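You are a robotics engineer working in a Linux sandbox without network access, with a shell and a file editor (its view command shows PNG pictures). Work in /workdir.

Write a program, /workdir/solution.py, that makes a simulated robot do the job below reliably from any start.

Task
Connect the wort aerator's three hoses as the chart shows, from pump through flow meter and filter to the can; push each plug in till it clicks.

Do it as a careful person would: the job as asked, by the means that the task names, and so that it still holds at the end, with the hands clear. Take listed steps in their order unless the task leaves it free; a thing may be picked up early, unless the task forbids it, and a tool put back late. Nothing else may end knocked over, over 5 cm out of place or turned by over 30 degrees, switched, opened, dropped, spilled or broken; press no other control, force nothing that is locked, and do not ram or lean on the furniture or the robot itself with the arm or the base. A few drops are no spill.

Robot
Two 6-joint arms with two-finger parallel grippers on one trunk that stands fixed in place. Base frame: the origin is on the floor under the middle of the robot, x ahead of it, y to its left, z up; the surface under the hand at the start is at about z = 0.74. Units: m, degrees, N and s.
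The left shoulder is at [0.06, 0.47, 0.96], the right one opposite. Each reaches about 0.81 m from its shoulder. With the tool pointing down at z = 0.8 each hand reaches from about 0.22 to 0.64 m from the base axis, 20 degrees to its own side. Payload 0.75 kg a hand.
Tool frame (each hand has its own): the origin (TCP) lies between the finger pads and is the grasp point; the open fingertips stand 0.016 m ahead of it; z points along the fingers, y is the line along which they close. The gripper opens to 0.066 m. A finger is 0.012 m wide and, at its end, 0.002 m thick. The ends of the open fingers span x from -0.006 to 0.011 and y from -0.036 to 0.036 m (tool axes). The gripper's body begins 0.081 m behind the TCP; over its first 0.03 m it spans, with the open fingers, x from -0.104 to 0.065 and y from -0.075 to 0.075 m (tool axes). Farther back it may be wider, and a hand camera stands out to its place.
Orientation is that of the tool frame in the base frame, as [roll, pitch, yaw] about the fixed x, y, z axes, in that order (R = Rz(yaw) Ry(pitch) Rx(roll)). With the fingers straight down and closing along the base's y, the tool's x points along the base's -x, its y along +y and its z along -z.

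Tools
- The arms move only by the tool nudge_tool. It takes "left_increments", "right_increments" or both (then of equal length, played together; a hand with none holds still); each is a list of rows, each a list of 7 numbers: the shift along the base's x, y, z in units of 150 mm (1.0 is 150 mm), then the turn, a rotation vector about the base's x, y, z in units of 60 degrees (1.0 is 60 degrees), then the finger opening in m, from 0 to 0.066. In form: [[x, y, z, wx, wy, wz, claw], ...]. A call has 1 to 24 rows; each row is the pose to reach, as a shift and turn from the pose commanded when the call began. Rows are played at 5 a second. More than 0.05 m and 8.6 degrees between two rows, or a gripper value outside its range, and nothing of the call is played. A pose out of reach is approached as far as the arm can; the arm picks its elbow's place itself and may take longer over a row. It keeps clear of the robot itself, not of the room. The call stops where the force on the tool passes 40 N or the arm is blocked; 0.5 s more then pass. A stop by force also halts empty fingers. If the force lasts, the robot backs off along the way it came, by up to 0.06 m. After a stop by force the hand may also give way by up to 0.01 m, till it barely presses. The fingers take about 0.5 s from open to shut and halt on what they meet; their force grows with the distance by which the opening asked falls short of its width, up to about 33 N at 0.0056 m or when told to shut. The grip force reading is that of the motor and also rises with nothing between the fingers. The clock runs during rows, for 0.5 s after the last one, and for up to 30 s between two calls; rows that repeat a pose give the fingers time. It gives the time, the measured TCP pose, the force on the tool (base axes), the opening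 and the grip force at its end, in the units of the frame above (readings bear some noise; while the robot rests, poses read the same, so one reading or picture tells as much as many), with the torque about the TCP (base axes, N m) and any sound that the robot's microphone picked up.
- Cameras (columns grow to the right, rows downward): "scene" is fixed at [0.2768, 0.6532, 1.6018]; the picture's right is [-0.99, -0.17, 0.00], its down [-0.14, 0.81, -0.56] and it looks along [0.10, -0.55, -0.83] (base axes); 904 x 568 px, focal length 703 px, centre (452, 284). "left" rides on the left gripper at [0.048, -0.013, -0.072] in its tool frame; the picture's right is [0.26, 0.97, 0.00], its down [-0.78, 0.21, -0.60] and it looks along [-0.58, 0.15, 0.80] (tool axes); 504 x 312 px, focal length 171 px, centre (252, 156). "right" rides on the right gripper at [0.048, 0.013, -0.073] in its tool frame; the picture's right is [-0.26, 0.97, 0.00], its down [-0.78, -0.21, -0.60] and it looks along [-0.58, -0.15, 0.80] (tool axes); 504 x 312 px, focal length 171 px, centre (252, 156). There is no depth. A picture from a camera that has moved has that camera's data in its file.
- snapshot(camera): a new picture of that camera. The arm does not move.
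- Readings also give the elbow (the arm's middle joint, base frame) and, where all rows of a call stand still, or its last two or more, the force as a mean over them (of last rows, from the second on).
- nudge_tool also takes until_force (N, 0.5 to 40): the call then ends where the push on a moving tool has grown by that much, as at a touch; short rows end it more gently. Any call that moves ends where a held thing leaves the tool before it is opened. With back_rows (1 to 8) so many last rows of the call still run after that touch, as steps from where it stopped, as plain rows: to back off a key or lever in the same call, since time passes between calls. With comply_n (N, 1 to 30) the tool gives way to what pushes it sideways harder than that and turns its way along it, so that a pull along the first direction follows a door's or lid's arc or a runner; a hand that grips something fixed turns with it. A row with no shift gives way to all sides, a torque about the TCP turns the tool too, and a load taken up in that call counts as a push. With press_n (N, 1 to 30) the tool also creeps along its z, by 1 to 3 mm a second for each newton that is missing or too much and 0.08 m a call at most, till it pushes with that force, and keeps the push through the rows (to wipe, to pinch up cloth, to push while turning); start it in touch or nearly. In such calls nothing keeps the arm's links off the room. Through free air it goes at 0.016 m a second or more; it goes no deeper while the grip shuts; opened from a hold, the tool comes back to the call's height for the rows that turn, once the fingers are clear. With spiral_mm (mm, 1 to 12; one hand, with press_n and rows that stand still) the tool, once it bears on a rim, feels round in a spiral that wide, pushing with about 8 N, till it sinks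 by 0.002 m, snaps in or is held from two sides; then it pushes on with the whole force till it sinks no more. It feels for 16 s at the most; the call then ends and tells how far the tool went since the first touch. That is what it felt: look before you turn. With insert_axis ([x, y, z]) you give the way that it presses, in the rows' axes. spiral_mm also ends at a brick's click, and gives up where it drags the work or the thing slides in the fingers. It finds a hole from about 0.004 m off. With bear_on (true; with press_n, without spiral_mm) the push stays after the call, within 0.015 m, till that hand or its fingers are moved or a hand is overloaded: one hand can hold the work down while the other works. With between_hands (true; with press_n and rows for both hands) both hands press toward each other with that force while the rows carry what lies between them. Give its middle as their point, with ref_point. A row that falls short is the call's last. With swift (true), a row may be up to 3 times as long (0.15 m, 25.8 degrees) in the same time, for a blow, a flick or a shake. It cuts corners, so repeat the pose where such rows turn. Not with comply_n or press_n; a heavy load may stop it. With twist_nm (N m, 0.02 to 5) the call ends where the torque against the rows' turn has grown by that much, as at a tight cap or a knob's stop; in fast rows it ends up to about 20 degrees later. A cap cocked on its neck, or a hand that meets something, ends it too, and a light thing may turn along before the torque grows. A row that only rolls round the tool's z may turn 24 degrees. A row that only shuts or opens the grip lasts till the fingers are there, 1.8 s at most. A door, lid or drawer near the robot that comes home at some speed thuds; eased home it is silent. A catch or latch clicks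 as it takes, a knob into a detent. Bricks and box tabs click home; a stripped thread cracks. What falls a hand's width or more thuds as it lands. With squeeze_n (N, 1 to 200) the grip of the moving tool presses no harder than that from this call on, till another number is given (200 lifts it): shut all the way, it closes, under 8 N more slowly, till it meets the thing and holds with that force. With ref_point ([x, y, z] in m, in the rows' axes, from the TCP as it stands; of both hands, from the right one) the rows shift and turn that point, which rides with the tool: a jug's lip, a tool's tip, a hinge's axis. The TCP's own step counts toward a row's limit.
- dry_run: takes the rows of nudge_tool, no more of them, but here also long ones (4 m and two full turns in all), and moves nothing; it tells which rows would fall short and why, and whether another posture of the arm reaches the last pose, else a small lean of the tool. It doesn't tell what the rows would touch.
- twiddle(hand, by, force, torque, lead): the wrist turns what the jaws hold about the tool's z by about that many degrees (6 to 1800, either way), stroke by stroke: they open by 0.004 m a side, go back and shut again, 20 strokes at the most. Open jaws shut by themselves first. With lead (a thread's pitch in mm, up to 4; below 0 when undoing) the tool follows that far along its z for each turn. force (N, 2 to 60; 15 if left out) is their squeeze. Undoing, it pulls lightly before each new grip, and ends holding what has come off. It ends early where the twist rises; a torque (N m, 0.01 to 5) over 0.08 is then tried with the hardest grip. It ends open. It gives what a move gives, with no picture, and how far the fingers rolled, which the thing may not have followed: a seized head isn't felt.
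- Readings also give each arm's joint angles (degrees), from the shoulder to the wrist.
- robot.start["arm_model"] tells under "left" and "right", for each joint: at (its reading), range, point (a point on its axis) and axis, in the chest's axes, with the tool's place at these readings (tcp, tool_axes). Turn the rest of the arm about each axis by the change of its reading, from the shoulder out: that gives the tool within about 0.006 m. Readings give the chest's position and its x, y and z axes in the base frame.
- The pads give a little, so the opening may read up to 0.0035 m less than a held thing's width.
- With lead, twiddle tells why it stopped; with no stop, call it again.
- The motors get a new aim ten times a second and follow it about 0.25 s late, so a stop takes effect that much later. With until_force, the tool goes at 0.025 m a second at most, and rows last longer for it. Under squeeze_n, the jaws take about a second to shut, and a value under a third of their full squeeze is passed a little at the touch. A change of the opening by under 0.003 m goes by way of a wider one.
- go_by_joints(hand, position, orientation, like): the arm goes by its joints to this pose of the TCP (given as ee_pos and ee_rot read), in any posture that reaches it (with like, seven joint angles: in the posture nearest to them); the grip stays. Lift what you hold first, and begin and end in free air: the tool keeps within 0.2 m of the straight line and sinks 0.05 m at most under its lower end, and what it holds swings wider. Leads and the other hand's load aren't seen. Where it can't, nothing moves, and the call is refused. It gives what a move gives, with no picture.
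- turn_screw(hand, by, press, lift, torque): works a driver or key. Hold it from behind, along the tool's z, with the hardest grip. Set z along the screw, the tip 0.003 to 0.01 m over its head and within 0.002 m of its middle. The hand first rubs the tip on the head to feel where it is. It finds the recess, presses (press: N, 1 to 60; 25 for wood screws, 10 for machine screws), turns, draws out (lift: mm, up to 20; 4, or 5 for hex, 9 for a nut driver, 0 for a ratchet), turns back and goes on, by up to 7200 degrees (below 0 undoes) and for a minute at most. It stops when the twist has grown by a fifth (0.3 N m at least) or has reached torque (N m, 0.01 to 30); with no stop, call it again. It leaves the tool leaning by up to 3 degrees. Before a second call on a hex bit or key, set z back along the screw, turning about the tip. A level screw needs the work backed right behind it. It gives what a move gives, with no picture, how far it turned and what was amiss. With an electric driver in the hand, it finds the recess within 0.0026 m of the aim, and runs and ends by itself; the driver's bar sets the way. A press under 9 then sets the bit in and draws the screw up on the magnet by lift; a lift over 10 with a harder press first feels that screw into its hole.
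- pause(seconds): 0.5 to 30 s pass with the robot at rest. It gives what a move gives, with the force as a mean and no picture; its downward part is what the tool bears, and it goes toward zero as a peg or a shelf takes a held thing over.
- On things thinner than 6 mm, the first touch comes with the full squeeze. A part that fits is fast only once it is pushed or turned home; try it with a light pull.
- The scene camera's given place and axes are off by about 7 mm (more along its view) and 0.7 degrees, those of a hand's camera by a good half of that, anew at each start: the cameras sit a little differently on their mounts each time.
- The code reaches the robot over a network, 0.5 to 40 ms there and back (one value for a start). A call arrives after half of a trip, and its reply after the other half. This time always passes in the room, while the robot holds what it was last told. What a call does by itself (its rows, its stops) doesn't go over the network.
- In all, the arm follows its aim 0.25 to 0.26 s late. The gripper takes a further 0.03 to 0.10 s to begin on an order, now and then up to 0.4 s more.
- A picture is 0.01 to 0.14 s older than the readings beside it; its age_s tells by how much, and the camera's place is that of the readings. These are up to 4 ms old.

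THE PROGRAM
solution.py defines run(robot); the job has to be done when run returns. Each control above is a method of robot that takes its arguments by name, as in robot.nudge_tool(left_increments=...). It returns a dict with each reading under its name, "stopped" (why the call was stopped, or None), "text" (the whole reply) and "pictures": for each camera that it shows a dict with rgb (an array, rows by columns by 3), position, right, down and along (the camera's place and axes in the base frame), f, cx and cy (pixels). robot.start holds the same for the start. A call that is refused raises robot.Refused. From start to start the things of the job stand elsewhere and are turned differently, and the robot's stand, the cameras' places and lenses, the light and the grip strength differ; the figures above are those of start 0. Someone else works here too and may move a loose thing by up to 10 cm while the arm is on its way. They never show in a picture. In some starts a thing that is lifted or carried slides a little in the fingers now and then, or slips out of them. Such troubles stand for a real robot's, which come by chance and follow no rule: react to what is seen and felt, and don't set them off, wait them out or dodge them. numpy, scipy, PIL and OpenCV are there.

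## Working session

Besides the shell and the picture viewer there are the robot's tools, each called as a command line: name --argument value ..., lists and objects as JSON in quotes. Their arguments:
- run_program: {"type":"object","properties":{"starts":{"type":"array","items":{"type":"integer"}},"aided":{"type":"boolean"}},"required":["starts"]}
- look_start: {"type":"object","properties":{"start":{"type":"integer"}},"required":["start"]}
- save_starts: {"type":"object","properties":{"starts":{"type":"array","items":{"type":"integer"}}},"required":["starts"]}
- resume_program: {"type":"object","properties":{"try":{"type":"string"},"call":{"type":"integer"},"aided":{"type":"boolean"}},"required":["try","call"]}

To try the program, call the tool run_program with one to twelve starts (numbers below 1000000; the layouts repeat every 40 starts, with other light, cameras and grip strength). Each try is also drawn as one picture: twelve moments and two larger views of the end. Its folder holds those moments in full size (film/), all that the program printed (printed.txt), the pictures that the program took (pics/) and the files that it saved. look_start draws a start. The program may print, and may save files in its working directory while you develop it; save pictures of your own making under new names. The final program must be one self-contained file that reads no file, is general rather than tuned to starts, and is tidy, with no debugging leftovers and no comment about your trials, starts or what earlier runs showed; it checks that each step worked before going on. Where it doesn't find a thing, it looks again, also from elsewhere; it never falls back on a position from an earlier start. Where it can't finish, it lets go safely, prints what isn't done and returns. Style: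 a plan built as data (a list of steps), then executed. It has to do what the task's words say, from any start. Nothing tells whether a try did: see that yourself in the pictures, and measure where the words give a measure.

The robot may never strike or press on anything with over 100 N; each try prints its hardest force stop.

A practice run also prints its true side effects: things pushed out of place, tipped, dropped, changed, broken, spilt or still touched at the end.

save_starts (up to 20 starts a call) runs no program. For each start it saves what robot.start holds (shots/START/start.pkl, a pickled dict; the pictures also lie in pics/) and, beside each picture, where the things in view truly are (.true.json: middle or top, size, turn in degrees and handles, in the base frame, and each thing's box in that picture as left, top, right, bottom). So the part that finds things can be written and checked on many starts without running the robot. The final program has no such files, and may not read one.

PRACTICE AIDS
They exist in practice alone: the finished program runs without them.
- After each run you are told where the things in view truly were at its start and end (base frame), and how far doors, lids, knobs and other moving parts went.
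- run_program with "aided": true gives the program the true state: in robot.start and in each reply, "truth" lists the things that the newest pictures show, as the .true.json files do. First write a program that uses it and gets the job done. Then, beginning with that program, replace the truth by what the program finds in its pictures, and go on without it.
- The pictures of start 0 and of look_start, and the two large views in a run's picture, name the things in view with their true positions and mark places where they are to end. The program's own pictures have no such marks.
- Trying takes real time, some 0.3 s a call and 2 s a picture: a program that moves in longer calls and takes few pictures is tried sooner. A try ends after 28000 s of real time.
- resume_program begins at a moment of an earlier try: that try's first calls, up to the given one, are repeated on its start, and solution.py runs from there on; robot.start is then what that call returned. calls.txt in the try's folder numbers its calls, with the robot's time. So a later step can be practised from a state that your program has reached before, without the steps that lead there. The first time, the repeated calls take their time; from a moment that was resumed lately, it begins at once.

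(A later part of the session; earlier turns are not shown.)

```bash
cd /workdir && cat build.sh && sh build.sh && cp final.py solution.py && wc -l solution.py && awk 'length>100' solution.py | head && python3 -m pyflakes solution.py 2>&1 | head; sed -n 1,420p solution.py
```

```text
cd /workdir && cat src/[a-g]_*.py > final.py && cat final.py dev_tail3.py > solution.py && python -c "import solution"
1399 solution.py
python3.13: No module named pyflakes
"""Connects the wort aerator's three hoses with two arms and their hand cameras.

The sockets are surveyed first; they also calibrate both arms. Then each plug is found,
picked up, measured in the fingers and pushed home until it clicks. Units: m and degrees.
"""
from collections import Counter
from contextlib import suppress
from dataclasses import dataclass, replace
from itertools import islice, product

import cv2
import numpy as np
from scipy import ndimage
from scipy.optimize import least_squares
from scipy.spatial import ConvexHull
from scipy.spatial.transform import Rotation
from scipy.special import expit

X, Y, Z = np.eye(3)
BENCH_Z = 0.74
# From the sockets toward the robot: how far the bench goes, and how far things are safe on it.
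BENCH_DEPTH, SAFE_DEPTH = 0.26, 0.22

# A plug, along its axis from its middle toward its tip: (place, radius).
PLUG_RADIUS = 0.008
BARREL = ((-0.0215, 0.005), (-0.0175, PLUG_RADIUS), (0.0095, PLUG_RADIUS))
SLEEVE = ((-0.0295, 0.0035), (-0.0215, 0.0035))
NIPPLE = ((0.0095, 0.0042), (0.0215, 0.0042))
# The edges that it shows from behind: places, radius, angles round it, weight, what lies inside.
REAR_EDGES = (([-0.0232], 0.0037, np.linspace(-90, 90, 9), 0.7, "hose"),
              ([-0.03, -0.028, -0.026], 0.0036, [-90, 90], 0.3, "hose"),
              ([-0.0185], 0.0082, [-130, -115, -100, -85, 85, 100, 115, 130], 0.7, "any"),
              ([-0.012, 0.002, 0.007], 0.0082, [-84, 84], 0.3, "any"))
FRONT_EDGE = ([0.0095], 0.0076, np.linspace(-50, 50, 11), 1, "white")
PLUG_TIP, PLUG_SHOULDER = 0.0215, 0.0095
LYING_Z = BENCH_Z + PLUG_RADIUS
HOSE_RADIUS, HOSE_LENGTH = 0.003, 0.47
# Hose colours as (log red/green, log blue/green), relative to the bench.
HUES = {"blue": (-0.3, 0.55), "yellow": (0.3, -1.1), "red": (1.0, -0.1)}

# The sockets stand in a row, facing the robot.
ROW_RANGE = 0.42, 0.68  # the x between which the row is looked for
SOCKET_Z, SOCKET_LENGTH, PAIR_SPACING = BENCH_Z + 0.05, 0.022, 0.07
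SOCKETS = ("pump OUT", "filter IN", "filter OUT", "meter IN", "meter OUT", "can AIR")
CHART = (("pump OUT", "meter IN"), ("meter OUT", "filter IN"), ("filter OUT", "can AIR"))
# The blocks of each device: (depth from, depth to, half width, height), from its front.
DEVICES = {
    "pump": ((0, 0.095, 0.048, 0.106),),
    "filter": ((0, 0.066, 0.06, 0.111), (0.003, 0.063, 0.03, 0.19)),
    "meter": ((0, 0.055, 0.06, 0.106), (0.015, 0.045, 0.022, 0.215)),
    "can": ((0, 0.16, 0.025, 0.18), (0.004, 0.15, 0.045, 0.18), (0.014, 0.14, 0.063, 0.19),
            (0.032, 0.12, 0.078, 0.2), (0.04, 0.12, 0.05, 0.27)),
}

# The gripper, in its own frame.
WIDE, GRIP_TILT, CARRY_Z = 0.066, 32, BENCH_Z + 0.095
HEEL, TOE = np.array([0.0105, 0, 0.016]), np.array([-0.006, 0, 0.016])
FINGERTIP, PALM = np.array([0.002, 0, 0.0195]), np.array([-0.016, 0, -0.082])
# Down at the bench, the robot's own platform keeps the palm ahead of this x.
PLATFORM_X = 0.258


class Trouble(Exception):
    """A step did not work."""


# ---------------------------------------------------------------- geometry

def unit(vector):
    return np.asarray(vector, float) / np.linalg.norm(vector)


def distance(first, second):
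    return np.linalg.norm(first - second)


def commonest(values, within):
    """The value that most of the others lie close to."""
    return min(values, key=lambda value: np.minimum(abs(np.subtract(values, value)), within).sum())


def inverted(pose):
    return -pose[0] @ pose[1], pose[1].T


def turn(vector):
    """The matrix of a rotation vector, in radians."""
    return Rotation.from_rotvec(vector).as_matrix()


def turn_vector(matrix):
    return Rotation.from_matrix(matrix).as_rotvec()


def wrap(radians):
    return (radians + np.pi) % (2 * np.pi) - np.pi


def level(heading):
    """The level direction with a heading."""
    return np.array([np.cos(np.radians(heading)), np.sin(np.radians(heading)), 0.0])


def heading_of(direction):
    return np.degrees(np.arctan2(direction[1], direction[0]))


def tool_axes(heading, tilt, roll=0.0):
    """Fingers down, facing `heading`, tipped forward by `tilt` and rolled about the heading."""
    lean = Rotation.from_euler("ZXY", [heading, roll, -tilt], degrees=True)
    return lean.as_matrix() @ np.diag([-1.0, 1.0, -1.0])


def tool_angles(axes):
    """The heading, tilt and roll that `tool_axes` takes."""
    lean = Rotation.from_matrix(axes @ np.diag([-1.0, 1.0, -1.0]))
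    heading, roll, pitch = lean.as_euler("ZXY", degrees=True)
    return np.array([heading, -pitch, roll])


def finger_direction(axes):
    """The way down between the fingers, whatever the hand's tilt."""
    heading, _, roll = tool_angles(axes)
    return tool_axes(heading, 0, roll)[:, 2]


def grid(xs, ys, zs):
    return np.squeeze(np.stack(np.meshgrid(xs, ys, zs, indexing="ij"), -1))


def hand_outline(opening):
    """Points on the outside of the hand: those of the fingers, and those of its body."""
    cells = grid(np.linspace(0, 1, 4), [0, 0.5, 1], np.linspace(0, 0.084, 8))
    width, thickness, length = cells.reshape(-1, 3).T
    finger = np.transpose([-0.006 - 0.33 * length + width * (0.017 + 0.55 * length),
                           opening / 2 + thickness * (0.003 + 0.41 * length), 0.016 - length])
    body = [*product((-0.035, 0.025), np.linspace(-0.075, 0.075, 7), (-0.085, -0.11)),
            *product((-0.06, -0.085, -0.104), (-0.021, 0, 0.021), (-0.098,)),
            *product((-0.112,), (-0.021, 0, 0.021), (-0.118, -0.14)),
            *product((0.069,), (-0.025, 0.025), (-0.072, -0.09)),
            *product((-0.035, 0.035), (-0.04, 0.04), (-0.16, -0.2))]
    return np.concatenate([finger, finger * [1, -1, 1]]), np.array(body)


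# ---------------------------------------------------------------- arms

class Arm:
    """One arm. Poses are (position, axes), true as far as the arm is calibrated."""

    JOINT_AXES = (Z, Y, Y, X, Y, X)
    WRIST_TO_TOOL = np.array([[0, 0, 1.0], [0, 1, 0], [-1, 0, 0]])
    FRICTION = np.radians([0.08, 0.68, 0.38, 0.15, 0.2, 0.15])
    STIFFNESS = np.array([43, 265, 227, 10, 37, 10.4])
    # How far readings may be off: the joints, the arm's foot, the camera's place and axes.
    ERROR_SPREAD = np.r_[np.radians([0.7, 0.4, 0.4, 2.5, 2, 2.5]), [0.005] * 6,
                         np.radians([0.4] * 3)]

    def __init__(self, robot, name):
        self.robot, self.name, self.side = robot, name, 1 if name == "left" else -1
        model, chest = robot.start["arm_model"][name], robot.start["chest position"]
        chain = np.array([*(model["point"][i] for i in (1, 3, 5)), model["tcp"]]) + chest
        self.shoulder = chain[0]
        self.upper, self.fore, self.hand = np.linalg.norm(np.diff(chain, axis=0), axis=1)
        self.errors = np.zeros(len(self.ERROR_SPREAD))
        self.opening = WIDE
        self.sounds = []
        self.held = None  # the plug in the fingers, in the tool frame
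        self.load = None  # the grip with which something was taken off the bench
        self.note(robot.start)
        self.sent = self.forward(self.read)
        self.sag, self.slack = np.zeros(6), np.zeros(6)  # how far the joints trail: load, friction

    def note(self, reply):
        """Takes in the readings of a reply."""
        axes = Rotation.from_euler("xyz", reply[self.name + "_ee_rot"], degrees=True).as_matrix()
        self.read = self.inverse(np.array(reply[self.name + "_ee_pos"]), axes)
        self.width = reply[self.name + "_grip_width"]
        if reply.get("heard"):
            self.sounds.append(str(reply["heard"]))

    def forward(self, joints):
        """The tool's pose at one or more sets of joint angles, in radians."""
        position, axes = self.shoulder, np.eye(3)
        lengths = (0, self.upper, self.fore, 0, self.hand, 0)
        for axis, angle, length in zip(self.JOINT_AXES, np.transpose(joints), lengths):
            axes = axes @ turn(np.multiply.outer(angle, axis))
            position = position + length * axes[..., 0]
        return position, axes @ self.WRIST_TO_TOOL

    def inverse(self, position, axes):
        wrist = position - self.hand * axes[:, 2] - self.shoulder
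        span = np.clip(np.linalg.norm(wrist), 0.05, self.upper + self.fore - 1e-6)
        waist, dip = np.arctan2(wrist[1], wrist[0]), np.arctan2(-wrist[2], np.hypot(*wrist[:2]))
        rise = np.arccos((self.upper ** 2 + span ** 2 - self.fore ** 2) / (2 * self.upper * span))
        drop = np.arccos((self.fore ** 2 + span ** 2 - self.upper ** 2) / (2 * self.fore * span))
        forearm = Rotation.from_euler("ZY", [waist, dip + drop]).as_matrix()
        bend = Rotation.from_matrix(forearm.T @ axes @ self.WRIST_TO_TOOL.T)
        return np.r_[waist, dip - rise, rise + drop, bend.as_euler("XYX")]

    def true_pose(self, joints, errors):
        position, axes = self.forward(joints + errors[:6])
        return position + errors[6:9], axes

    @property
    def pose(self):
        return self.true_pose(self.read, self.errors)

    @property
    def span(self):
        """How far apart the fingers are, or are about to be."""
        return max(self.opening, self.width)

    def joints_for(self, pose):
        return self.inverse(pose[0] - self.errors[6:9], pose[1]) - self.errors[:6]

    def ease(self, pose):
        """Degrees to spare before the elbow or the wrist is straight, or a joint at its end."""
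        _, shoulder, elbow, twist, bend, roll = np.degrees(self.joints_for(pose))
        return min(elbow - 22, 150 - elbow, shoulder + 150, bend - 12, 120 - bend,
                   160 - abs(twist), 170 - abs(roll))

    def path(self, start, end, step=0.04):
        """Poses along the straight way, with a gentle start and stop."""
        angles = np.array([tool_angles(start[1]), tool_angles(end[1])])
        angles[:, 0] = (angles[:, 0] + 40 * self.side + 180) % 360 - 180 - 40 * self.side
        shift, swing = end[0] - start[0], angles[1] - angles[0]
        bound = np.linalg.norm(swing[1:]) + abs(swing[0])
        count = int(np.ceil(1.5 * max(np.linalg.norm(shift) / step, bound / 8, 0.5)))
        shares = [3 * t * t - 2 * t ** 3 for t in np.arange(1, count + 1) / count]
        return [(start[0] + s * shift, tool_axes(*(angles[0] + s * swing))) for s in shares]

    def play(self, poses):
        """Sends commanded poses; gives the reason if the robot stopped short of them."""
        for first in range(0, len(poses), 24):
            part = poses[first:first + 24]
            rows = [[*(position - self.sent[0]) / 0.15,
                     *turn_vector(axes @ self.sent[1].T) / np.radians(60), self.opening]
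                    for position, axes in part]
            try:
                reply = self.robot.nudge_tool(**{self.name + "_increments": rows})
            except self.robot.Refused as refusal:
                return str(refusal)
            self.note(reply)
            self.sent = part[-1]
            if reply["stopped"] or "out of reach" in reply["text"]:
                self.sent = self.forward(self.read)
                return reply["stopped"] or "out of reach"
        return None

    def wind_up(self, joints, force):
        """How far the soft joints give when the held plug pushes with a force."""
        position, axes = self.forward(joints + 1e-5 * np.r_[np.zeros((1, 6)), np.eye(6)])
        points = position + axes @ (self.held.centre + PLUG_SHOULDER * self.held.axis)
        return (points[1:] - points[0]) @ force / 1e-5 / self.STIFFNESS

    def move(self, pose, step=0.04, rest=2, touching=False, push=0):
        """Goes straight to a pose, allowing for the sag and the friction of the joints."""
        before, goal = self.read, self.joints_for(pose)
        way = wrap(goal - before)
        slack = np.where(abs(way) > np.radians(0.06), self.FRICTION * np.sign(way), self.slack)
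        if push:
            goal = goal + self.wind_up(goal, push * X)
        poses = self.path(self.sent, self.forward(goal + self.sag + slack), step)
        stopped = self.play(poses + poses[-1:] * rest)
        if stopped:
            raise Trouble(f"the {self.name} arm stopped: {stopped}")
        moved, lag = wrap(self.read - before), wrap(self.inverse(*self.sent) - self.read)
        self.slack = np.where(abs(moved) > np.radians(0.12), self.FRICTION * np.sign(moved),
                              np.clip(lag - self.sag, -self.FRICTION, self.FRICTION))
        if rest and not touching:
            self.sag = lag - self.slack

    def settle(self, pose, tolerance, tries=5):
        """Moves to a pose and corrects until the position is within a tolerance on each axis."""
        for _ in range(tries):
            self.move(pose, step=0.02, rest=1)
            if np.all(abs(self.pose[0] - pose[0]) <= tolerance):
                break

    def ease_off(self, shift):
        """Draws the command back from what the hand presses on; friction keeps the hand there."""
        self.play([(self.sent[0] + shift, self.sent[1])] * 2)

    def grip(self, opening):
        if opening != self.opening:
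            self.opening = opening
            if all(self.play([self.sent] * 4) for _ in range(3)):
                raise Trouble(f"the {self.name} fingers keep being stopped")

    def shut_on(self, radius):
        """Shuts the fingers and checks that a round thing of that radius is between them."""
        self.grip(0.0)
        if not 2 * radius - 0.0035 < self.width < 2 * radius + 0.0005:
            raise Trouble(f"the {self.name} fingers shut on {1000 * self.width:.1f} mm")

    def look(self):
        return View(self.robot.snapshot(camera=self.name)["pictures"][self.name], self)


# ---------------------------------------------------------------- pictures

class View:
    """A hand camera's picture, with its colours measured against the green bench."""

    def __init__(self, picture, arm):
        self.arm, self.joints = arm, arm.read
        self.focal, self.middle = picture["f"], np.array([picture["cx"], picture["cy"]]) - 0.5
        position, axes = arm.forward(arm.read)
        given = np.transpose([picture["right"], picture["down"], picture["along"]])
        self.mount = (axes.T @ (picture["position"] - position),
                      axes.T @ Rotation.from_matrix(given).as_matrix())
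        self.locate()

        self.rgb = np.asarray(picture["rgb"], np.float32)
        self.logs = np.log(cv2.GaussianBlur(self.rgb, (0, 0), 0.8) + 12)
        logs = np.log(cv2.GaussianBlur(self.rgb, (0, 0), 0.6) + 6)
        red, blue, light = logs[..., 0] - logs[..., 1], logs[..., 2] - logs[..., 1], logs.mean(2)
        bench = (abs(red + blue + 0.38) < 0.22) & (abs(red - blue) < 0.45) & (light > np.log(50))
        if bench.sum() < 500:
            bench = light > np.median(light)
        self.bench_level = np.exp(np.median(light[bench]))
        red, blue, self.light = (m - np.median(m[bench]) for m in (red, blue, light))
        lit = np.clip((self.light + 1.1) / 0.3, 0, 1)
        self.hues = {}
        for colour, hue in HUES.items():
            (along, across), full = unit(hue).tolist(), float(np.hypot(*hue))
            depth, off = red * along + blue * across, abs(red * across - blue * along)
            self.hues[colour] = (np.clip((depth / full - 0.15) / 0.45, 0, 1) * lit
                                 * np.clip((0.12 + 0.42 * depth - off) / 0.1, 0, 1))
        tint = np.hypot(red - 0.15, blue - 0.09)
        self.tint = np.minimum(tint + 1 - lit, 0.16)
        green = np.float32((tint > 0.09) & (np.hypot(red, blue) < 0.12)) * lit
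        gloss, shade = (cv2.blur(green * image, (61, 61)) / (cv2.blur(green, (61, 61)) + 0.02)
                        for image in (0.175 - tint, self.light))
        self.white = (np.clip((0.2 - gloss - tint) / 0.1, 0, 1) * lit
                      * np.clip((self.light - np.minimum(shade, 0) + 0.1) / 0.4, 0, 1))

    def covered(self, colour):
        """Where a hose of another colour hides what lies under it."""
        others = np.max([hue for name, hue in self.hues.items() if name != colour], axis=0)
        return cv2.dilate(others, None)

    def locate(self):
        """Places the camera by the arm's present calibration."""
        self.hand = self.arm.true_pose(self.joints, self.arm.errors)
        offset, lens = corrected_mount(*self.mount, self.arm.errors)
        self.position, self.axes = self.hand[0] + self.hand[1] @ offset, self.hand[1] @ lens

    def pixels(self, local):
        return self.middle + self.focal * local[..., :2] / np.maximum(local[..., 2:], 1e-3)

    def project(self, points):
        return self.pixels((points - self.position) @ self.axes)

    def meet(self, pixel, axis, value):
        """Where a pixel's ray meets the plane on which one coordinate has a value."""
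        ray = self.axes @ np.r_[(pixel - self.middle) / self.focal, 1]
        return self.position + ray * (value - self.position[axis]) / ray[axis]

    def sample(self, image, points):
        """An image's values at a two-dimensional array of points."""
        return sample(image, self.project(points))


def corrected_mount(offset, lens, errors):
    """A camera's place and axes in the tool frame, with its arm's errors taken out."""
    return offset + errors[9:12], turn(errors[12:15]) @ lens


def sample(image, pixels):
    return cv2.remap(image, pixels.astype(np.float32), None, cv2.INTER_LINEAR)


def find_bores(view, face_x, ys):
    """(score, pixel) of each dark bore in a bright ring on the upright plane at face_x."""
    step = 0.0007
    points = grid(face_x, np.arange(*ys, step), SOCKET_Z + np.arange(-0.045, 0.045, step))
    image = view.sample(view.rgb.mean(2), points)
    radius = np.hypot(*np.mgrid[-13:14, -13:14]) * step
    blur = 0.55 * (face_x - view.position[0]) / view.focal
    disc = np.float32(radius < 0.0088) / np.sum(radius < 0.0088)
    ring = 1 / (1 + np.exp((0.0042 - radius) / blur))
    ring = ring - np.sum(ring * disc)
    spread = cv2.filter2D(image ** 2, -1, disc) - cv2.filter2D(image, -1, disc) ** 2
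    score = (cv2.filter2D(image, -1, np.float32(ring * disc))
             / np.sqrt(np.sum(ring ** 2 * disc) * (np.maximum(spread, 0) + 9)))
    peaks = (score > 0.8) & (score == ndimage.maximum_filter(score, 15))
    found = []
    for i, j in np.argwhere(peaks[13:-13, 13:-13]) + 13:
        rows = np.array([score[i - 1:i + 2, j], score[i, j - 1:j + 2]])
        offset = 0.5 * (rows[:, 0] - rows[:, 2]) / (rows @ [1, -2, 1] - 1e-9)
        found.append((score[i, j], view.project(points[i, j] + step * np.r_[0, offset])))
    return found


def find_sockets(view, face_xs):
    """The pixels of the socket mouths in a view, if the row is near one of face_xs."""
    found = []
    for face_x in face_xs:
        half = min(0.45, 1.3 * (face_x - view.position[0]))
        found += find_bores(view, face_x, view.position[1] + np.array([-half, half]))
    pixels = []
    for _, pixel in sorted(found, key=lambda f: -f[0]):
        if all(np.linalg.norm(pixel - other) > 6 for other in pixels):
            pixels.append(pixel)
    return pixels


def name_sockets(view, pixels, face_x):
    """Names the sockets that the picture alone tells: on the blue pump, or in pairs.

    The filter's pair is on a white face, the meter's on a black one, each with IN to the left.
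    """
    named = {}
    mouths = [(view.meet(pixel, 0, face_x), pixel) for pixel in pixels]
    for mouth, pixel in mouths:
        beside = mouth + grid(SOCKET_LENGTH, [-0.02, 0.02], [-0.008, 0, 0.008])
        if view.sample(view.hues["blue"], beside).mean(1).max() > 0.6:
            named["pump OUT"] = pixel
    for (left, left_pixel), (right, right_pixel) in product(mouths, mouths):
```

```bash
cd /workdir && sed -n 420,900p solution.py
```

```text
    for (left, left_pixel), (right, right_pixel) in product(mouths, mouths):
        if abs(left[1] - right[1] - PAIR_SPACING) < 0.018 and abs(left[2] - right[2]) < 0.01:
            face = grid(SOCKET_LENGTH, np.linspace(-0.045, 0.045, 13), np.linspace(-0.03, 0.03, 9))
            bright = np.median(view.sample(view.light, (left + right) / 2 + face)) > -0.45
            device = "filter" if bright else "meter"
            named[device + " IN"], named[device + " OUT"] = left_pixel, right_pixel
    return named


def find_heels(views):
    """The pixels of the open fingertips' rear corners: the fingers are dark in every view."""
    light = np.sort([v.rgb.mean(2) / v.bench_level for v in views], axis=0)[-2]
    light = cv2.resize(np.float32(light), None, fx=4, fy=4, interpolation=cv2.INTER_CUBIC)
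    parts, _ = ndimage.label(cv2.morphologyEx(np.uint8(light < 0.6), cv2.MORPH_OPEN, None))
    fingers = (np.argwhere(np.isin(parts, parts[-40][parts[-40] > 0]))[:, ::-1] - 1.5) / 4
    offset, lens = views[0].mount
    corners = []
    for side in (1, -1):
        heel = HEEL + side * WIDE / 2 * Y
        outward = np.array([0.002, -side * 0.001, 0.001])
        near, beyond = views[0].pixels(([heel, heel + outward] - offset) @ lens)
        close = fingers[np.linalg.norm(fingers - near, axis=1) < 40]
        if not len(close):
            raise Trouble("the fingertips cannot be made out")
        corners.append(close[np.argmax(close @ (beyond - near))])
    return np.array(corners)


# ---------------------------------------------------------------- the devices

class Rig:
    """The row of devices: where the sockets are and what the hands must keep off."""

    def __init__(self):
        self.face_x = ROW_RANGE[0] + 0.03  # until the row is seen, the hands keep short of this
        self.ys = {}
        self.seated = {}  # the colour of the plug in each socket that has one

    @property
    def middle(self):
        return (max(self.ys.values()) + min(self.ys.values())) / 2

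    def mouth(self, socket):
        return np.array([self.face_x, self.ys[socket], SOCKET_Z])

    def seat(self, socket):
        """The middle of a plug that is home in a socket."""
        return self.mouth(socket) - 0.0075 * X

    def anchors(self, colour):
        """Where a hose is held by its plugs in sockets."""
        return [self.seat(socket) - 0.06 * X
                for socket, seated in self.seated.items() if seated == colour]

    def blocks(self):
        """The low and high corners of the boxes that the devices take up."""
        front = self.face_x + SOCKET_LENGTH
        if len(self.ys) < len(SOCKETS):
            return np.array([[(self.face_x - 0.02, -1, 0), (2, 1, BENCH_Z + 0.27)]])
        blocks = [[(front + 0.085, -1, 0), (2, 1, 1.3)]]
        for device, parts in DEVICES.items():
            y = np.mean([y for socket, y in self.ys.items() if socket.startswith(device)])
            blocks += [[(front + near, y - half, 0), (front + far, y + half, BENCH_Z + height)]
                       for near, far, half, height in parts]
        for socket, y in self.ys.items():
            out = 0.045 if socket in self.seated else 0
            blocks.append([(self.face_x - out, y - 0.011, SOCKET_Z - 0.011),
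                           (front, y + 0.011, SOCKET_Z + 0.011)])
        return np.array(blocks)

    def clearance(self, pose, opening, fingers=True):
        """The room that the hand has to spare, beyond a small margin, from devices and bench."""
        blocks = self.blocks()
        spare = []
        for outline, margin in zip(hand_outline(opening), (0.003, 0.007)):
            points = pose[0] + outline @ pose[1].T
            beyond = np.maximum(blocks[:, 0] - points[:, None], points[:, None] - blocks[:, 1])
            gaps = np.linalg.norm(np.maximum(beyond, 0), axis=2) + np.minimum(beyond.max(2), 0)
            spare.append(gaps.min() - margin)
        return min(*spare[not fingers:], points[:, 2].min() - BENCH_Z - 0.007)

    def adjust(self, sightings, heels):
        """Fits the sockets' places and the arms' errors to (view, socket, pixel) sightings.

        Gives the median miss in pixels.
        """
        sockets, arms = list(self.ys), list(heels)
        if any(sum(view.arm is arm for view, _, _ in sightings) < 6 for arm in arms):
            raise Trouble("too few sockets are in sight")
        places = np.r_[self.face_x, list(self.ys.values())]
        spread = np.r_[np.full(len(places), 0.1), np.tile(Arm.ERROR_SPREAD, len(arms))]
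        prior = np.r_[places, np.zeros(len(spread) - len(places))]
        values = np.concatenate([places, *(arm.errors for arm in arms)])
        corners = HEEL + np.outer([1, -1], (WIDE + 0.001) / 2 * Y)

        def misses(values):
            found, ys = [], dict(zip(sockets, values[1:]))
            for arm, errors in zip(arms, np.split(values[len(places):], len(arms))):
                views, names, pixels = zip(*[s for s in sightings if s[0].arm is arm])
                mouths = np.array([(values[0], ys[name], SOCKET_Z) for name in names])
                position, axes = arm.true_pose(np.array([view.joints for view in views]), errors)
                mounts = map(np.array, zip(*[view.mount for view in views]))
                offset, lens = corrected_mount(*mounts, errors)
                in_hand = np.einsum("ni,nij->nj", mouths - position, axes)
                in_camera = np.einsum("ni,nij->nj", in_hand - offset, lens)
                found.append((views[0].pixels(in_camera) - pixels) / 0.25)
                found.append((views[0].pixels((corners - offset[0]) @ lens[0]) - heels[arm]) / 0.6)
            return np.concatenate(found)

        def residuals(values, weights):
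            return np.r_[np.ravel(weights[:, None] * misses(values)), (values - prior) / spread]

        for scale in (100, 20, 6, 3, 3):
            weights = 1 / np.hypot(1, np.linalg.norm(misses(values), axis=1) / scale)
            values = least_squares(residuals, values, x_scale=spread, max_nfev=4, args=[weights]).x
        self.face_x, self.ys = values[0], dict(zip(sockets, values[1:]))
        for arm, errors in zip(arms, np.split(values[len(places):], len(arms))):
            arm.errors = errors
        return 0.25 * np.median(np.linalg.norm(misses(values), axis=1))

    def first_sightings(self, looks):
        """Places the sockets that single pictures can name; gives the sightings that agree."""
        named = []
        for view, pixels in looks:
            view.locate()
            named += [(view, socket, pixel, view.meet(pixel, 0, self.face_x)[1])
                      for socket, pixel in name_sockets(view, pixels, self.face_x).items()]
        self.ys = {socket: commonest([y for _, name, _, y in named if name == socket], 0.09)
                   for _, socket, _, _ in named}
        return [(view, socket, pixel) for view, socket, pixel, y in named
                if abs(y - self.ys[socket]) < 0.09]

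    def all_sightings(self, looks, within):
        """Sightings of the sockets by their places. The one left over is the can's."""
        mouths = []
        for view, pixels in looks:
            view.locate()
            mouths += [(view, pixel, view.meet(pixel, 0, self.face_x)) for pixel in pixels]
        mouths = [(view, pixel, m[1]) for view, pixel, m in mouths if abs(m[2] - SOCKET_Z) < within]
        rest = [y for *_, y in mouths if all(abs(y - known) > 0.05 for known in self.ys.values())]
        if rest:
            self.ys.setdefault("can AIR", commonest(rest, 0.01))
        sightings = [(view, socket, pixel) for view, pixel, y in mouths
                     for socket, known in self.ys.items() if abs(y - known) < 1.6 * within]
        if any(sum(name == socket for _, name, _ in sightings) < 2 for socket in SOCKETS):
            raise Trouble("a socket is not in sight")
        return sightings

    def measure(self, looks, heels):
        """Tells the sockets in (view, pixels) looks apart and calibrates the arms on them.

        The result is kept only if it is complete and plausible.
        """
        face_x = self.face_x
        with suppress(Trouble):
            self.adjust(self.first_sightings(looks), heels)
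            self.adjust(self.all_sightings(looks, 0.01), heels)
            if (self.adjust(self.all_sightings(looks, 0.005), heels) < 0.6
                    and np.diff(sorted(self.ys.values())).min() > 0.06
                    and all(np.all(abs(arm.errors) < 4.5 * Arm.ERROR_SPREAD) for arm in heels)):
                return True
        self.face_x, self.ys = face_x, {}
        for arm in heels:
            arm.errors = np.zeros_like(arm.errors)
        return False


# ---------------------------------------------------------------- plugs and hoses

@dataclass
class Plug:
    colour: str
    centre: np.ndarray
    axis: np.ndarray

    def moved(self, pose):
        return Plug(self.colour, pose[0] + pose[1] @ self.centre, pose[1] @ self.axis)

    def tail_shows(self, view, colour, length):
        """How well a colour shows on a length of hose right behind the plug."""
        points = self.centre - np.linspace(0.025, 0.025 + length, 12)[None, :, None] * self.axis
        return view.sample(view.hues[colour], points).mean()

    def colour_lead(self, view, colours):
        """By how much its own colour prevails behind it. Hoses that run on past it count little."""
        fan = np.array([level(heading_of(self.axis) + swing) for swing in np.linspace(-80, 80, 61)])
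        around = self.centre - 0.025 * self.axis + np.linspace(0.015, 0.035, 5)[:, None, None] * fan
        shown = {colour: self.tail_shows(view, colour, 0.018)
                 * (1 - 0.75 * view.sample(view.hues[colour], around).max(1).mean())
                 for colour in colours}
        return shown.pop(self.colour) - max(shown.values(), default=0)


def plug_candidates(view, colour, xs, ys):
    """White bars with a hose of one colour at one end, on a part of the bench, the best first."""
    step, ways = 0.002, np.exp(1j * np.radians(np.arange(0, 360, 10)))
    points = grid(np.arange(*xs, step), np.arange(*ys, step), LYING_Z)
    covered = view.sample(view.covered(colour), points)
    white, hue = (view.sample(image, points) for image in (view.white, view.hues[colour]))
    white, hue = (np.maximum(image, 0.7 * covered * ndimage.maximum_filter(image, 5))
                  for image in (white, hue))
    blob = cv2.GaussianBlur(white, (0, 0), 2)
    cells = np.flatnonzero((blob > 0.35) & (blob - cv2.blur(white, (25, 25)) > 0.15)
                           & (ndimage.maximum_filter(hue, 30) > 0.5))
    if not len(cells):
        return []

    def mean(image, start, end, across):
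        offsets = np.add.outer(np.linspace(start, end, 6), 1j * np.array(across)).ravel()
        offsets = np.round(np.outer(ways, offsets) / step)
        offsets = (offsets.real * image.shape[1] + offsets.imag).astype(int)
        return image.take(cells[:, None, None] + offsets, mode="clip").mean(2)

    bar = (mean(white, -0.016, 0.01, [-0.005, 0, 0.005])
           - mean(white, -0.018, 0.018, [-0.017, 0.017])
           - 0.3 * mean(white, 0.027, 0.034, [-0.004, 0.004]))
    tail = mean(hue, -0.042, -0.026, [-0.0012, 0.0012]) - mean(hue, -0.042, -0.026, [-0.01, 0.01])
    scores = np.maximum(bar, 0) * np.sqrt(np.maximum(tail, 0))
    best = np.bincount(cells, scores.max(1), white.size).reshape(white.shape)
    plugs = []
    for index in np.argsort(-cv2.GaussianBlur(best, (0, 0), 1).ravel()[cells]):
        score, centre = scores[index], points.reshape(-1, 3)[cells[index]]
        if score.max() > 0.45 and all(distance(centre, plug.centre) >= 0.03 for plug in plugs):
            heading = np.angle(np.maximum(score - 0.7 * score.max(), 0) @ ways, deg=True)
            plugs.append(Plug(colour, centre, level(heading)))
    return plugs


def find_plugs(view, colours, xs, ys):
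    """The plugs of some colours that lie on a part of the bench."""
    plugs = [fit_lying(view, plug)
             for colour in colours for plug in plug_candidates(view, colour, xs, ys)]
    plugs = [plug for plug in plugs if plug and plug.colour_lead(view, colours) > 0.1]
    plugs.sort(key=lambda plug: -plug.colour_lead(view, colours))
    return [plug for rank, plug in enumerate(plugs)
            if all(distance(plug.centre, better.centre) > 0.013 for better in plugs[:rank])]


def depth_inside(view, plug, part, pixels):
    """How many pixels deep each of some pixels lies within the outline of a part of a plug."""
    first = unit(np.cross(plug.axis, view.position - plug.centre))
    angles = np.linspace(0, 2 * np.pi, 24, endpoint=False)
    ring = np.outer(np.cos(angles), first) + np.outer(np.sin(angles), np.cross(plug.axis, first))
    rims = view.project(np.concatenate([plug.centre + along * plug.axis + radius * ring
                                        for along, radius in part]))
    edges = ConvexHull(rims).equations
    return -(pixels @ edges[:, :2].T + edges[:, 2]).max(1)


def fit_lying(view, plug):
    """Fits a lying plug's outline to the picture; None if it is outside of it."""
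    offsets, spread = np.zeros(3), np.array([0.003, 0.003, 0.15])
    images = (view.white, view.hues[plug.colour], 1 - 0.8 * view.covered(plug.colour))
    reach = int(8 + 0.06 * view.focal / distance(view.position, plug.centre))

    def placed(values):
        return replace(plug, centre=plug.centre + np.r_[values[:2], 0],
                       axis=turn(values[2] * Z) @ plug.axis)

    def misses(values):
        barrel, sleeve, nipple = (expit(depth_inside(view, placed(values), part, pixels) / blur)
                                  for part in (BARREL, SLEEVE, NIPPLE))
        body = (barrel + (1 - barrel) * nipple * white) * (1 - sleeve)
        return np.r_[bare * (body - white), bare * (sleeve - hue) * (1 - hue * (1 - sleeve)),
                     0.5 * values / spread]

    for blur in (2.5, 1.2, 0.7):
        guess = placed(offsets)
        pixels = np.mgrid[-reach:reach, -reach:reach].reshape(2, -1).T
        pixels = pixels + np.round(view.project(guess.centre))
        depth = np.maximum(*(depth_inside(view, guess, part, pixels) for part in (BARREL, SLEEVE)))
        in_picture = np.all((pixels >= 0) & (pixels < view.white.shape[::-1]), axis=1)
        pixels = pixels[in_picture & (depth > -3 * blur)]
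        if len(pixels) < 30:
            return None
        blurred = (cv2.GaussianBlur(image, (0, 0), 1.4 * blur - 0.6) for image in images)
        white, hue, bare = (sample(image, pixels[:, None])[:, 0] for image in blurred)
        offsets = least_squares(misses, offsets, x_scale=spread, max_nfev=8, xtol=1e-3, ftol=1e-3).x
    return placed(offsets)


def edge_scores(view, colour, centres, axes, edges, reach):
    """For each edge and each of many placings of a plug, how well the picture shows it there."""
    aside = np.cross(axes, view.position - centres)
    aside /= np.linalg.norm(aside, axis=1, keepdims=True)
    scores = []
    for places, radius, angles, _, inside in edges:
        along, angle = (g.reshape(-1, 1) for g in np.meshgrid(places, np.radians(angles)))
        outward = np.cross(aside, axes)[:, None] * np.cos(angle) + aside[:, None] * np.sin(angle)
        rim = centres[:, None] + along * axes[:, None] + radius * outward
        pixels = view.project(rim)
        across = view.project(rim + 1e-4 * outward) - pixels
        across *= reach / np.linalg.norm(across, axis=2, keepdims=True)
        image = view.tint if inside == "white" else view.logs
        step = sample(image, pixels - across) - sample(image, pixels + across)
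        if inside == "white":
            strength = np.maximum(-step, 0) / 0.06
        elif inside == "hose":
            red, blue = unit(HUES[colour])
            strength = np.maximum(step @ [red, -red - blue, blue], 0) / 0.6
        else:
            strength = np.sqrt(step.mean(2) ** 2 + 48 * step.var(2)) / 0.4
        scores.append(np.mean(strength / (strength + 1), axis=1))
    return np.array(scores)


def match_plug(view, plug, sideways, edges, search):
    """Finds a plug near where it is expected: slid along, up or sideways, and tipped.

    For these four, `search` holds how far to look, in how many steps, and what is likely.
    Gives the plug, and how well each of the edges shows.
    """
    up, best = np.cross(plug.axis, sideways), np.zeros(4)
    *coarse, spread = search
    for half, counts, reach in ((*coarse, 1.8),
                                ((0.0024, 0.0012, 0.0009, 0.05), (9, 9, 7, 7), 1.3),
                                ((0.001, 0.0005, 0.0003, 0.02), (7, 7, 5, 7), 1.1)):
        offsets = best + list(product(*map(np.linspace, -np.array(half), half, counts)))
        axes = np.cos(offsets[:, 3:]) * plug.axis + np.sin(offsets[:, 3:]) * up
        slid = offsets[:, :3] @ [plug.axis, up, sideways]
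        centres = plug.centre + slid + 0.004 * (axes - plug.axis)
        scores = edge_scores(view, plug.colour, centres, axes, edges, reach)
        index = np.argmax([edge[3] for edge in edges] @ scores
                          - 0.016 * np.hypot(1, offsets / spread).sum(1))
        best = offsets[index]
    return Plug(plug.colour, centres[index], axes[index]), scores[:, index]


def trace_hose(view, plug, length):
    """Points a centimetre apart on the hose behind a plug, as far as it can be followed."""
    trail, heading, misses = [plug.centre - 0.03 * plug.axis], heading_of(-plug.axis), 0
    swings = np.arange(-30, 31, 3.0)
    while len(trail) < length / 0.01 and misses < 4:
        ways = np.array([level(heading + swing) for swing in swings])
        start = np.r_[trail[-1][:2], BENCH_Z + 0.004]
        points = start + ways[:, None] * np.linspace(0.005, 0.02, 6)[:, None]
        seen = view.sample(view.hues[plug.colour], points).mean(1)
        misses = 0 if seen.max() > 0.3 else misses + 1
        if not misses:
            heading += np.average(swings, weights=np.maximum(seen - 0.8 * seen.max(), 0))
        trail.append(start + 0.01 * level(heading))
    return np.array(trail[:len(trail) - misses])


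def hose_points(view, colour, xs, ys):
    points = grid(np.arange(*xs, 0.002), np.arange(*ys, 0.002), BENCH_Z + 0.004)
    return points[view.sample(view.hues[colour], points) > 0.7]


def hidden_plug(colour, hose, side, edge_x):
    """Where an unseen plug would be: past where its hose leaves the bench, else to one side."""
    end = hose[np.argsort(side * hose[:, 1] + (hose[:, 0] < edge_x + 0.01))[-5]]
    nearby = hose[np.linalg.norm(hose - end, axis=1) < 0.03]
    axis = unit(end - nearby.mean(0) + 1e-6 * side * Y)
    return Plug(colour, np.r_[end[:2], LYING_Z] + 0.03 * axis, axis)


@dataclass
class Sighting:
    """A loose plug as seen in a view, and the points around it that other things take up."""
    view: View
    plug: Plug
    loose: np.ndarray  # hoses and plugs that give way
    fast: np.ndarray  # hoses that are plugged in


def is_clear(points, middle, heading, behind, ahead, aside):
    along, across = np.array([level(heading), level(heading + 90)]) @ (points - middle).T
    return not np.any((-behind < along) & (along < ahead) & (abs(across) < aside))


@dataclass
class Grip:
    """A way to take hold of a plug that lies on the bench, by its barrel or by its hose."""
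    arm: Arm
    plug: Plug
    point: np.ndarray
    radius: float
    heading: float
    tilt: float
    roll: float
    opening: float

    def pose(self, raised=0.0):
        """The pose with the shut fingertips on the bench, or raised from there along the way in."""
        axes = tool_axes(self.heading, self.tilt, self.roll)
        down = tool_axes(self.heading, 0, self.roll)[:, 2]
        position = self.point - axes @ (HEEL + TOE) / 2
        corners = [corner + side * (self.radius + 0.001) * Y
                   for corner in (HEEL, FINGERTIP, TOE) for side in (1, -1)]
        lowest = position[2] + np.min(corners @ axes[2])
        return position + down * (BENCH_Z + raised - lowest) / down[2], axes

    def at(self, place):
        """The same grip with the plug at another place."""
        swing = heading_of(place.axis) - heading_of(self.plug.axis)
        lead = turn(np.radians(swing) * Z) @ (self.point - self.plug.centre)
        return replace(self, plug=place, point=place.centre + lead, heading=self.heading + swing)

    def pulls(self, lengths):
        """The same grip after a pull on the hose, away from the plug."""
        away = heading_of(self.point - self.plug.centre)
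        return [replace(self, point=self.point + length * level(away + swing))
                for length, swing in product(lengths, (0, 25, -25, 50, -50))]

    def avoids(self, points, margin=0.0):
        """Whether the open fingers come down clear of some points on the bench."""
        lean = (0.012 + 2 * margin) * np.sin(np.radians(self.tilt))
        return is_clear(points, self.point, self.heading, 0.011 + margin + max(lean, 0),
                        0.011 + margin - min(lean, 0), self.opening / 2 + 0.003 + margin)


def barrel_grips(arm, plug, swings, rolls, tilts, along=-0.0035):
    """Grips on a plug's barrel, the straightest first. Shutting the fingers lines the plug up."""
    point = plug.centre + along * plug.axis
    for swing, roll, tilt in sorted(product(swings, rolls, tilts),
                                    key=lambda angles: np.hypot(angles[0] / 12, angles[1] / 9)):
        heading = heading_of(plug.axis) + swing
        lined_up = Plug(plug.colour, point - along * level(heading), level(heading))
        for play in (0.014, 0.007):
            yield Grip(arm, lined_up, point, PLUG_RADIUS, heading, tilt, roll,
                       2 * PLUG_RADIUS + play + 0.0004 * abs(swing))


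def hose_grips(arms, sighting):
    """Grips on the hose behind a plug, the nearest to the plug first."""
    trail = trace_hose(sighting.view, sighting.plug, 0.26)
    for ahead, point, behind in zip(trail[::2], trail[1::2], trail[2::2]):
        for arm, roll, tilt, swing in product(arms, (0, 12, -12, 24, -24, 36, -36), (10, 28, -15),
                                              (0, 20, -20, 180)):
            yield Grip(arm, sighting.plug, point, HOSE_RADIUS, heading_of(ahead - behind) + swing,
                       tilt, roll, 0.024)


# ---------------------------------------------------------------- the job

class Job:
    # Views of the row: (distance from it, offset along it, height), then heading and tilt.
    SURVEY = (((0.17, 0.25, 0.16), 0, 38), ((0.12, 0.21, 0.11), 25, 32),
              ((0.12, 0.20, 0.10), -15, 48), ((0.17, 0.09, 0.15), 0, 28),
              ((0.12, 0.06, 0.11), 0, 42))
    SECOND_SURVEY = (((0.15, 0.36, 0.13), 0, 45), ((0.14, 0.28, 0.10), 0, 50),
                     ((0.14, 0.14, 0.10), 0, 50), ((0.16, 0.0, 0.12), -15, 45))
    # Views of the bench: places as above, then tilt.
    SCAN = (((0.24, 0.24, 0.32), 8), ((0.17, 0.11, 0.23), 15), ((0.17, 0.36, 0.21), 20),
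            ((0.25, 0.09, 0.21), 0), ((0.25, 0.29, 0.21), 0), ((0.15, 0.24, 0.14), 25))
    # How `match_plug` searches for a plug in the fingers, and for one in a socket.
    IN_FINGERS = (0.009, 0.006, 0, 0.42), (13, 21, 1, 33), (0.003, 0.001, 0.0004, 0.06)
    IN_SOCKET = (0.009, 0, 0.002, 0), (19, 1, 5, 1), (0.02, 0.0002, 0.001, 0.01)

    def __init__(self, robot):
        self.left, self.right = self.arms = Arm(robot, "left"), Arm(robot, "right")
        self.rig = Rig()
        self.hoses = {}  # the colour of the hose for each socket
        self.tried = {socket: [] for socket in SOCKETS}  # where its plug has been reached for
        self.allowed_gap = dict.fromkeys(SOCKETS, -np.inf)  # how far out its plug may seem to stand

    # ------------------------------------------------------------ getting about

    def other(self, arm):
        return self.right if arm is self.left else self.left

    def arm_for(self, socket):
        return self.left if self.rig.ys[socket] > self.rig.middle else self.right

    def free(self, arm, pose, opening=None):
        """Whether a pose is within reach and clear of the devices."""
        return arm.ease(pose) > 0 and self.rig.clearance(pose, opening or arm.span) > 0

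    def travel(self, arm, goal, step=0.04, rest=2):
        """Goes to a pose by the first of several ways that keeps off the devices."""
        start = arm.pose

        def drawn_back(pose):
            return np.r_[min(pose[0][0], self.rig.face_x - 0.11), pose[0][1:]], pose[1]

        middle = (drawn_back(start)[0] + drawn_back(goal)[0]) / 2
        turned = arm.path(start, goal)
        upright = (middle + 0.02 * Z, tool_axes(tool_angles(turned[len(turned) // 2][1])[0], 0))
        inward = ((upright[0] + [0.3, arm.side * 0.25, middle[2]]) / 2, upright[1])
        ways = [[], [drawn_back(goal)], [drawn_back(start)], [drawn_back(start), drawn_back(goal)]]
```

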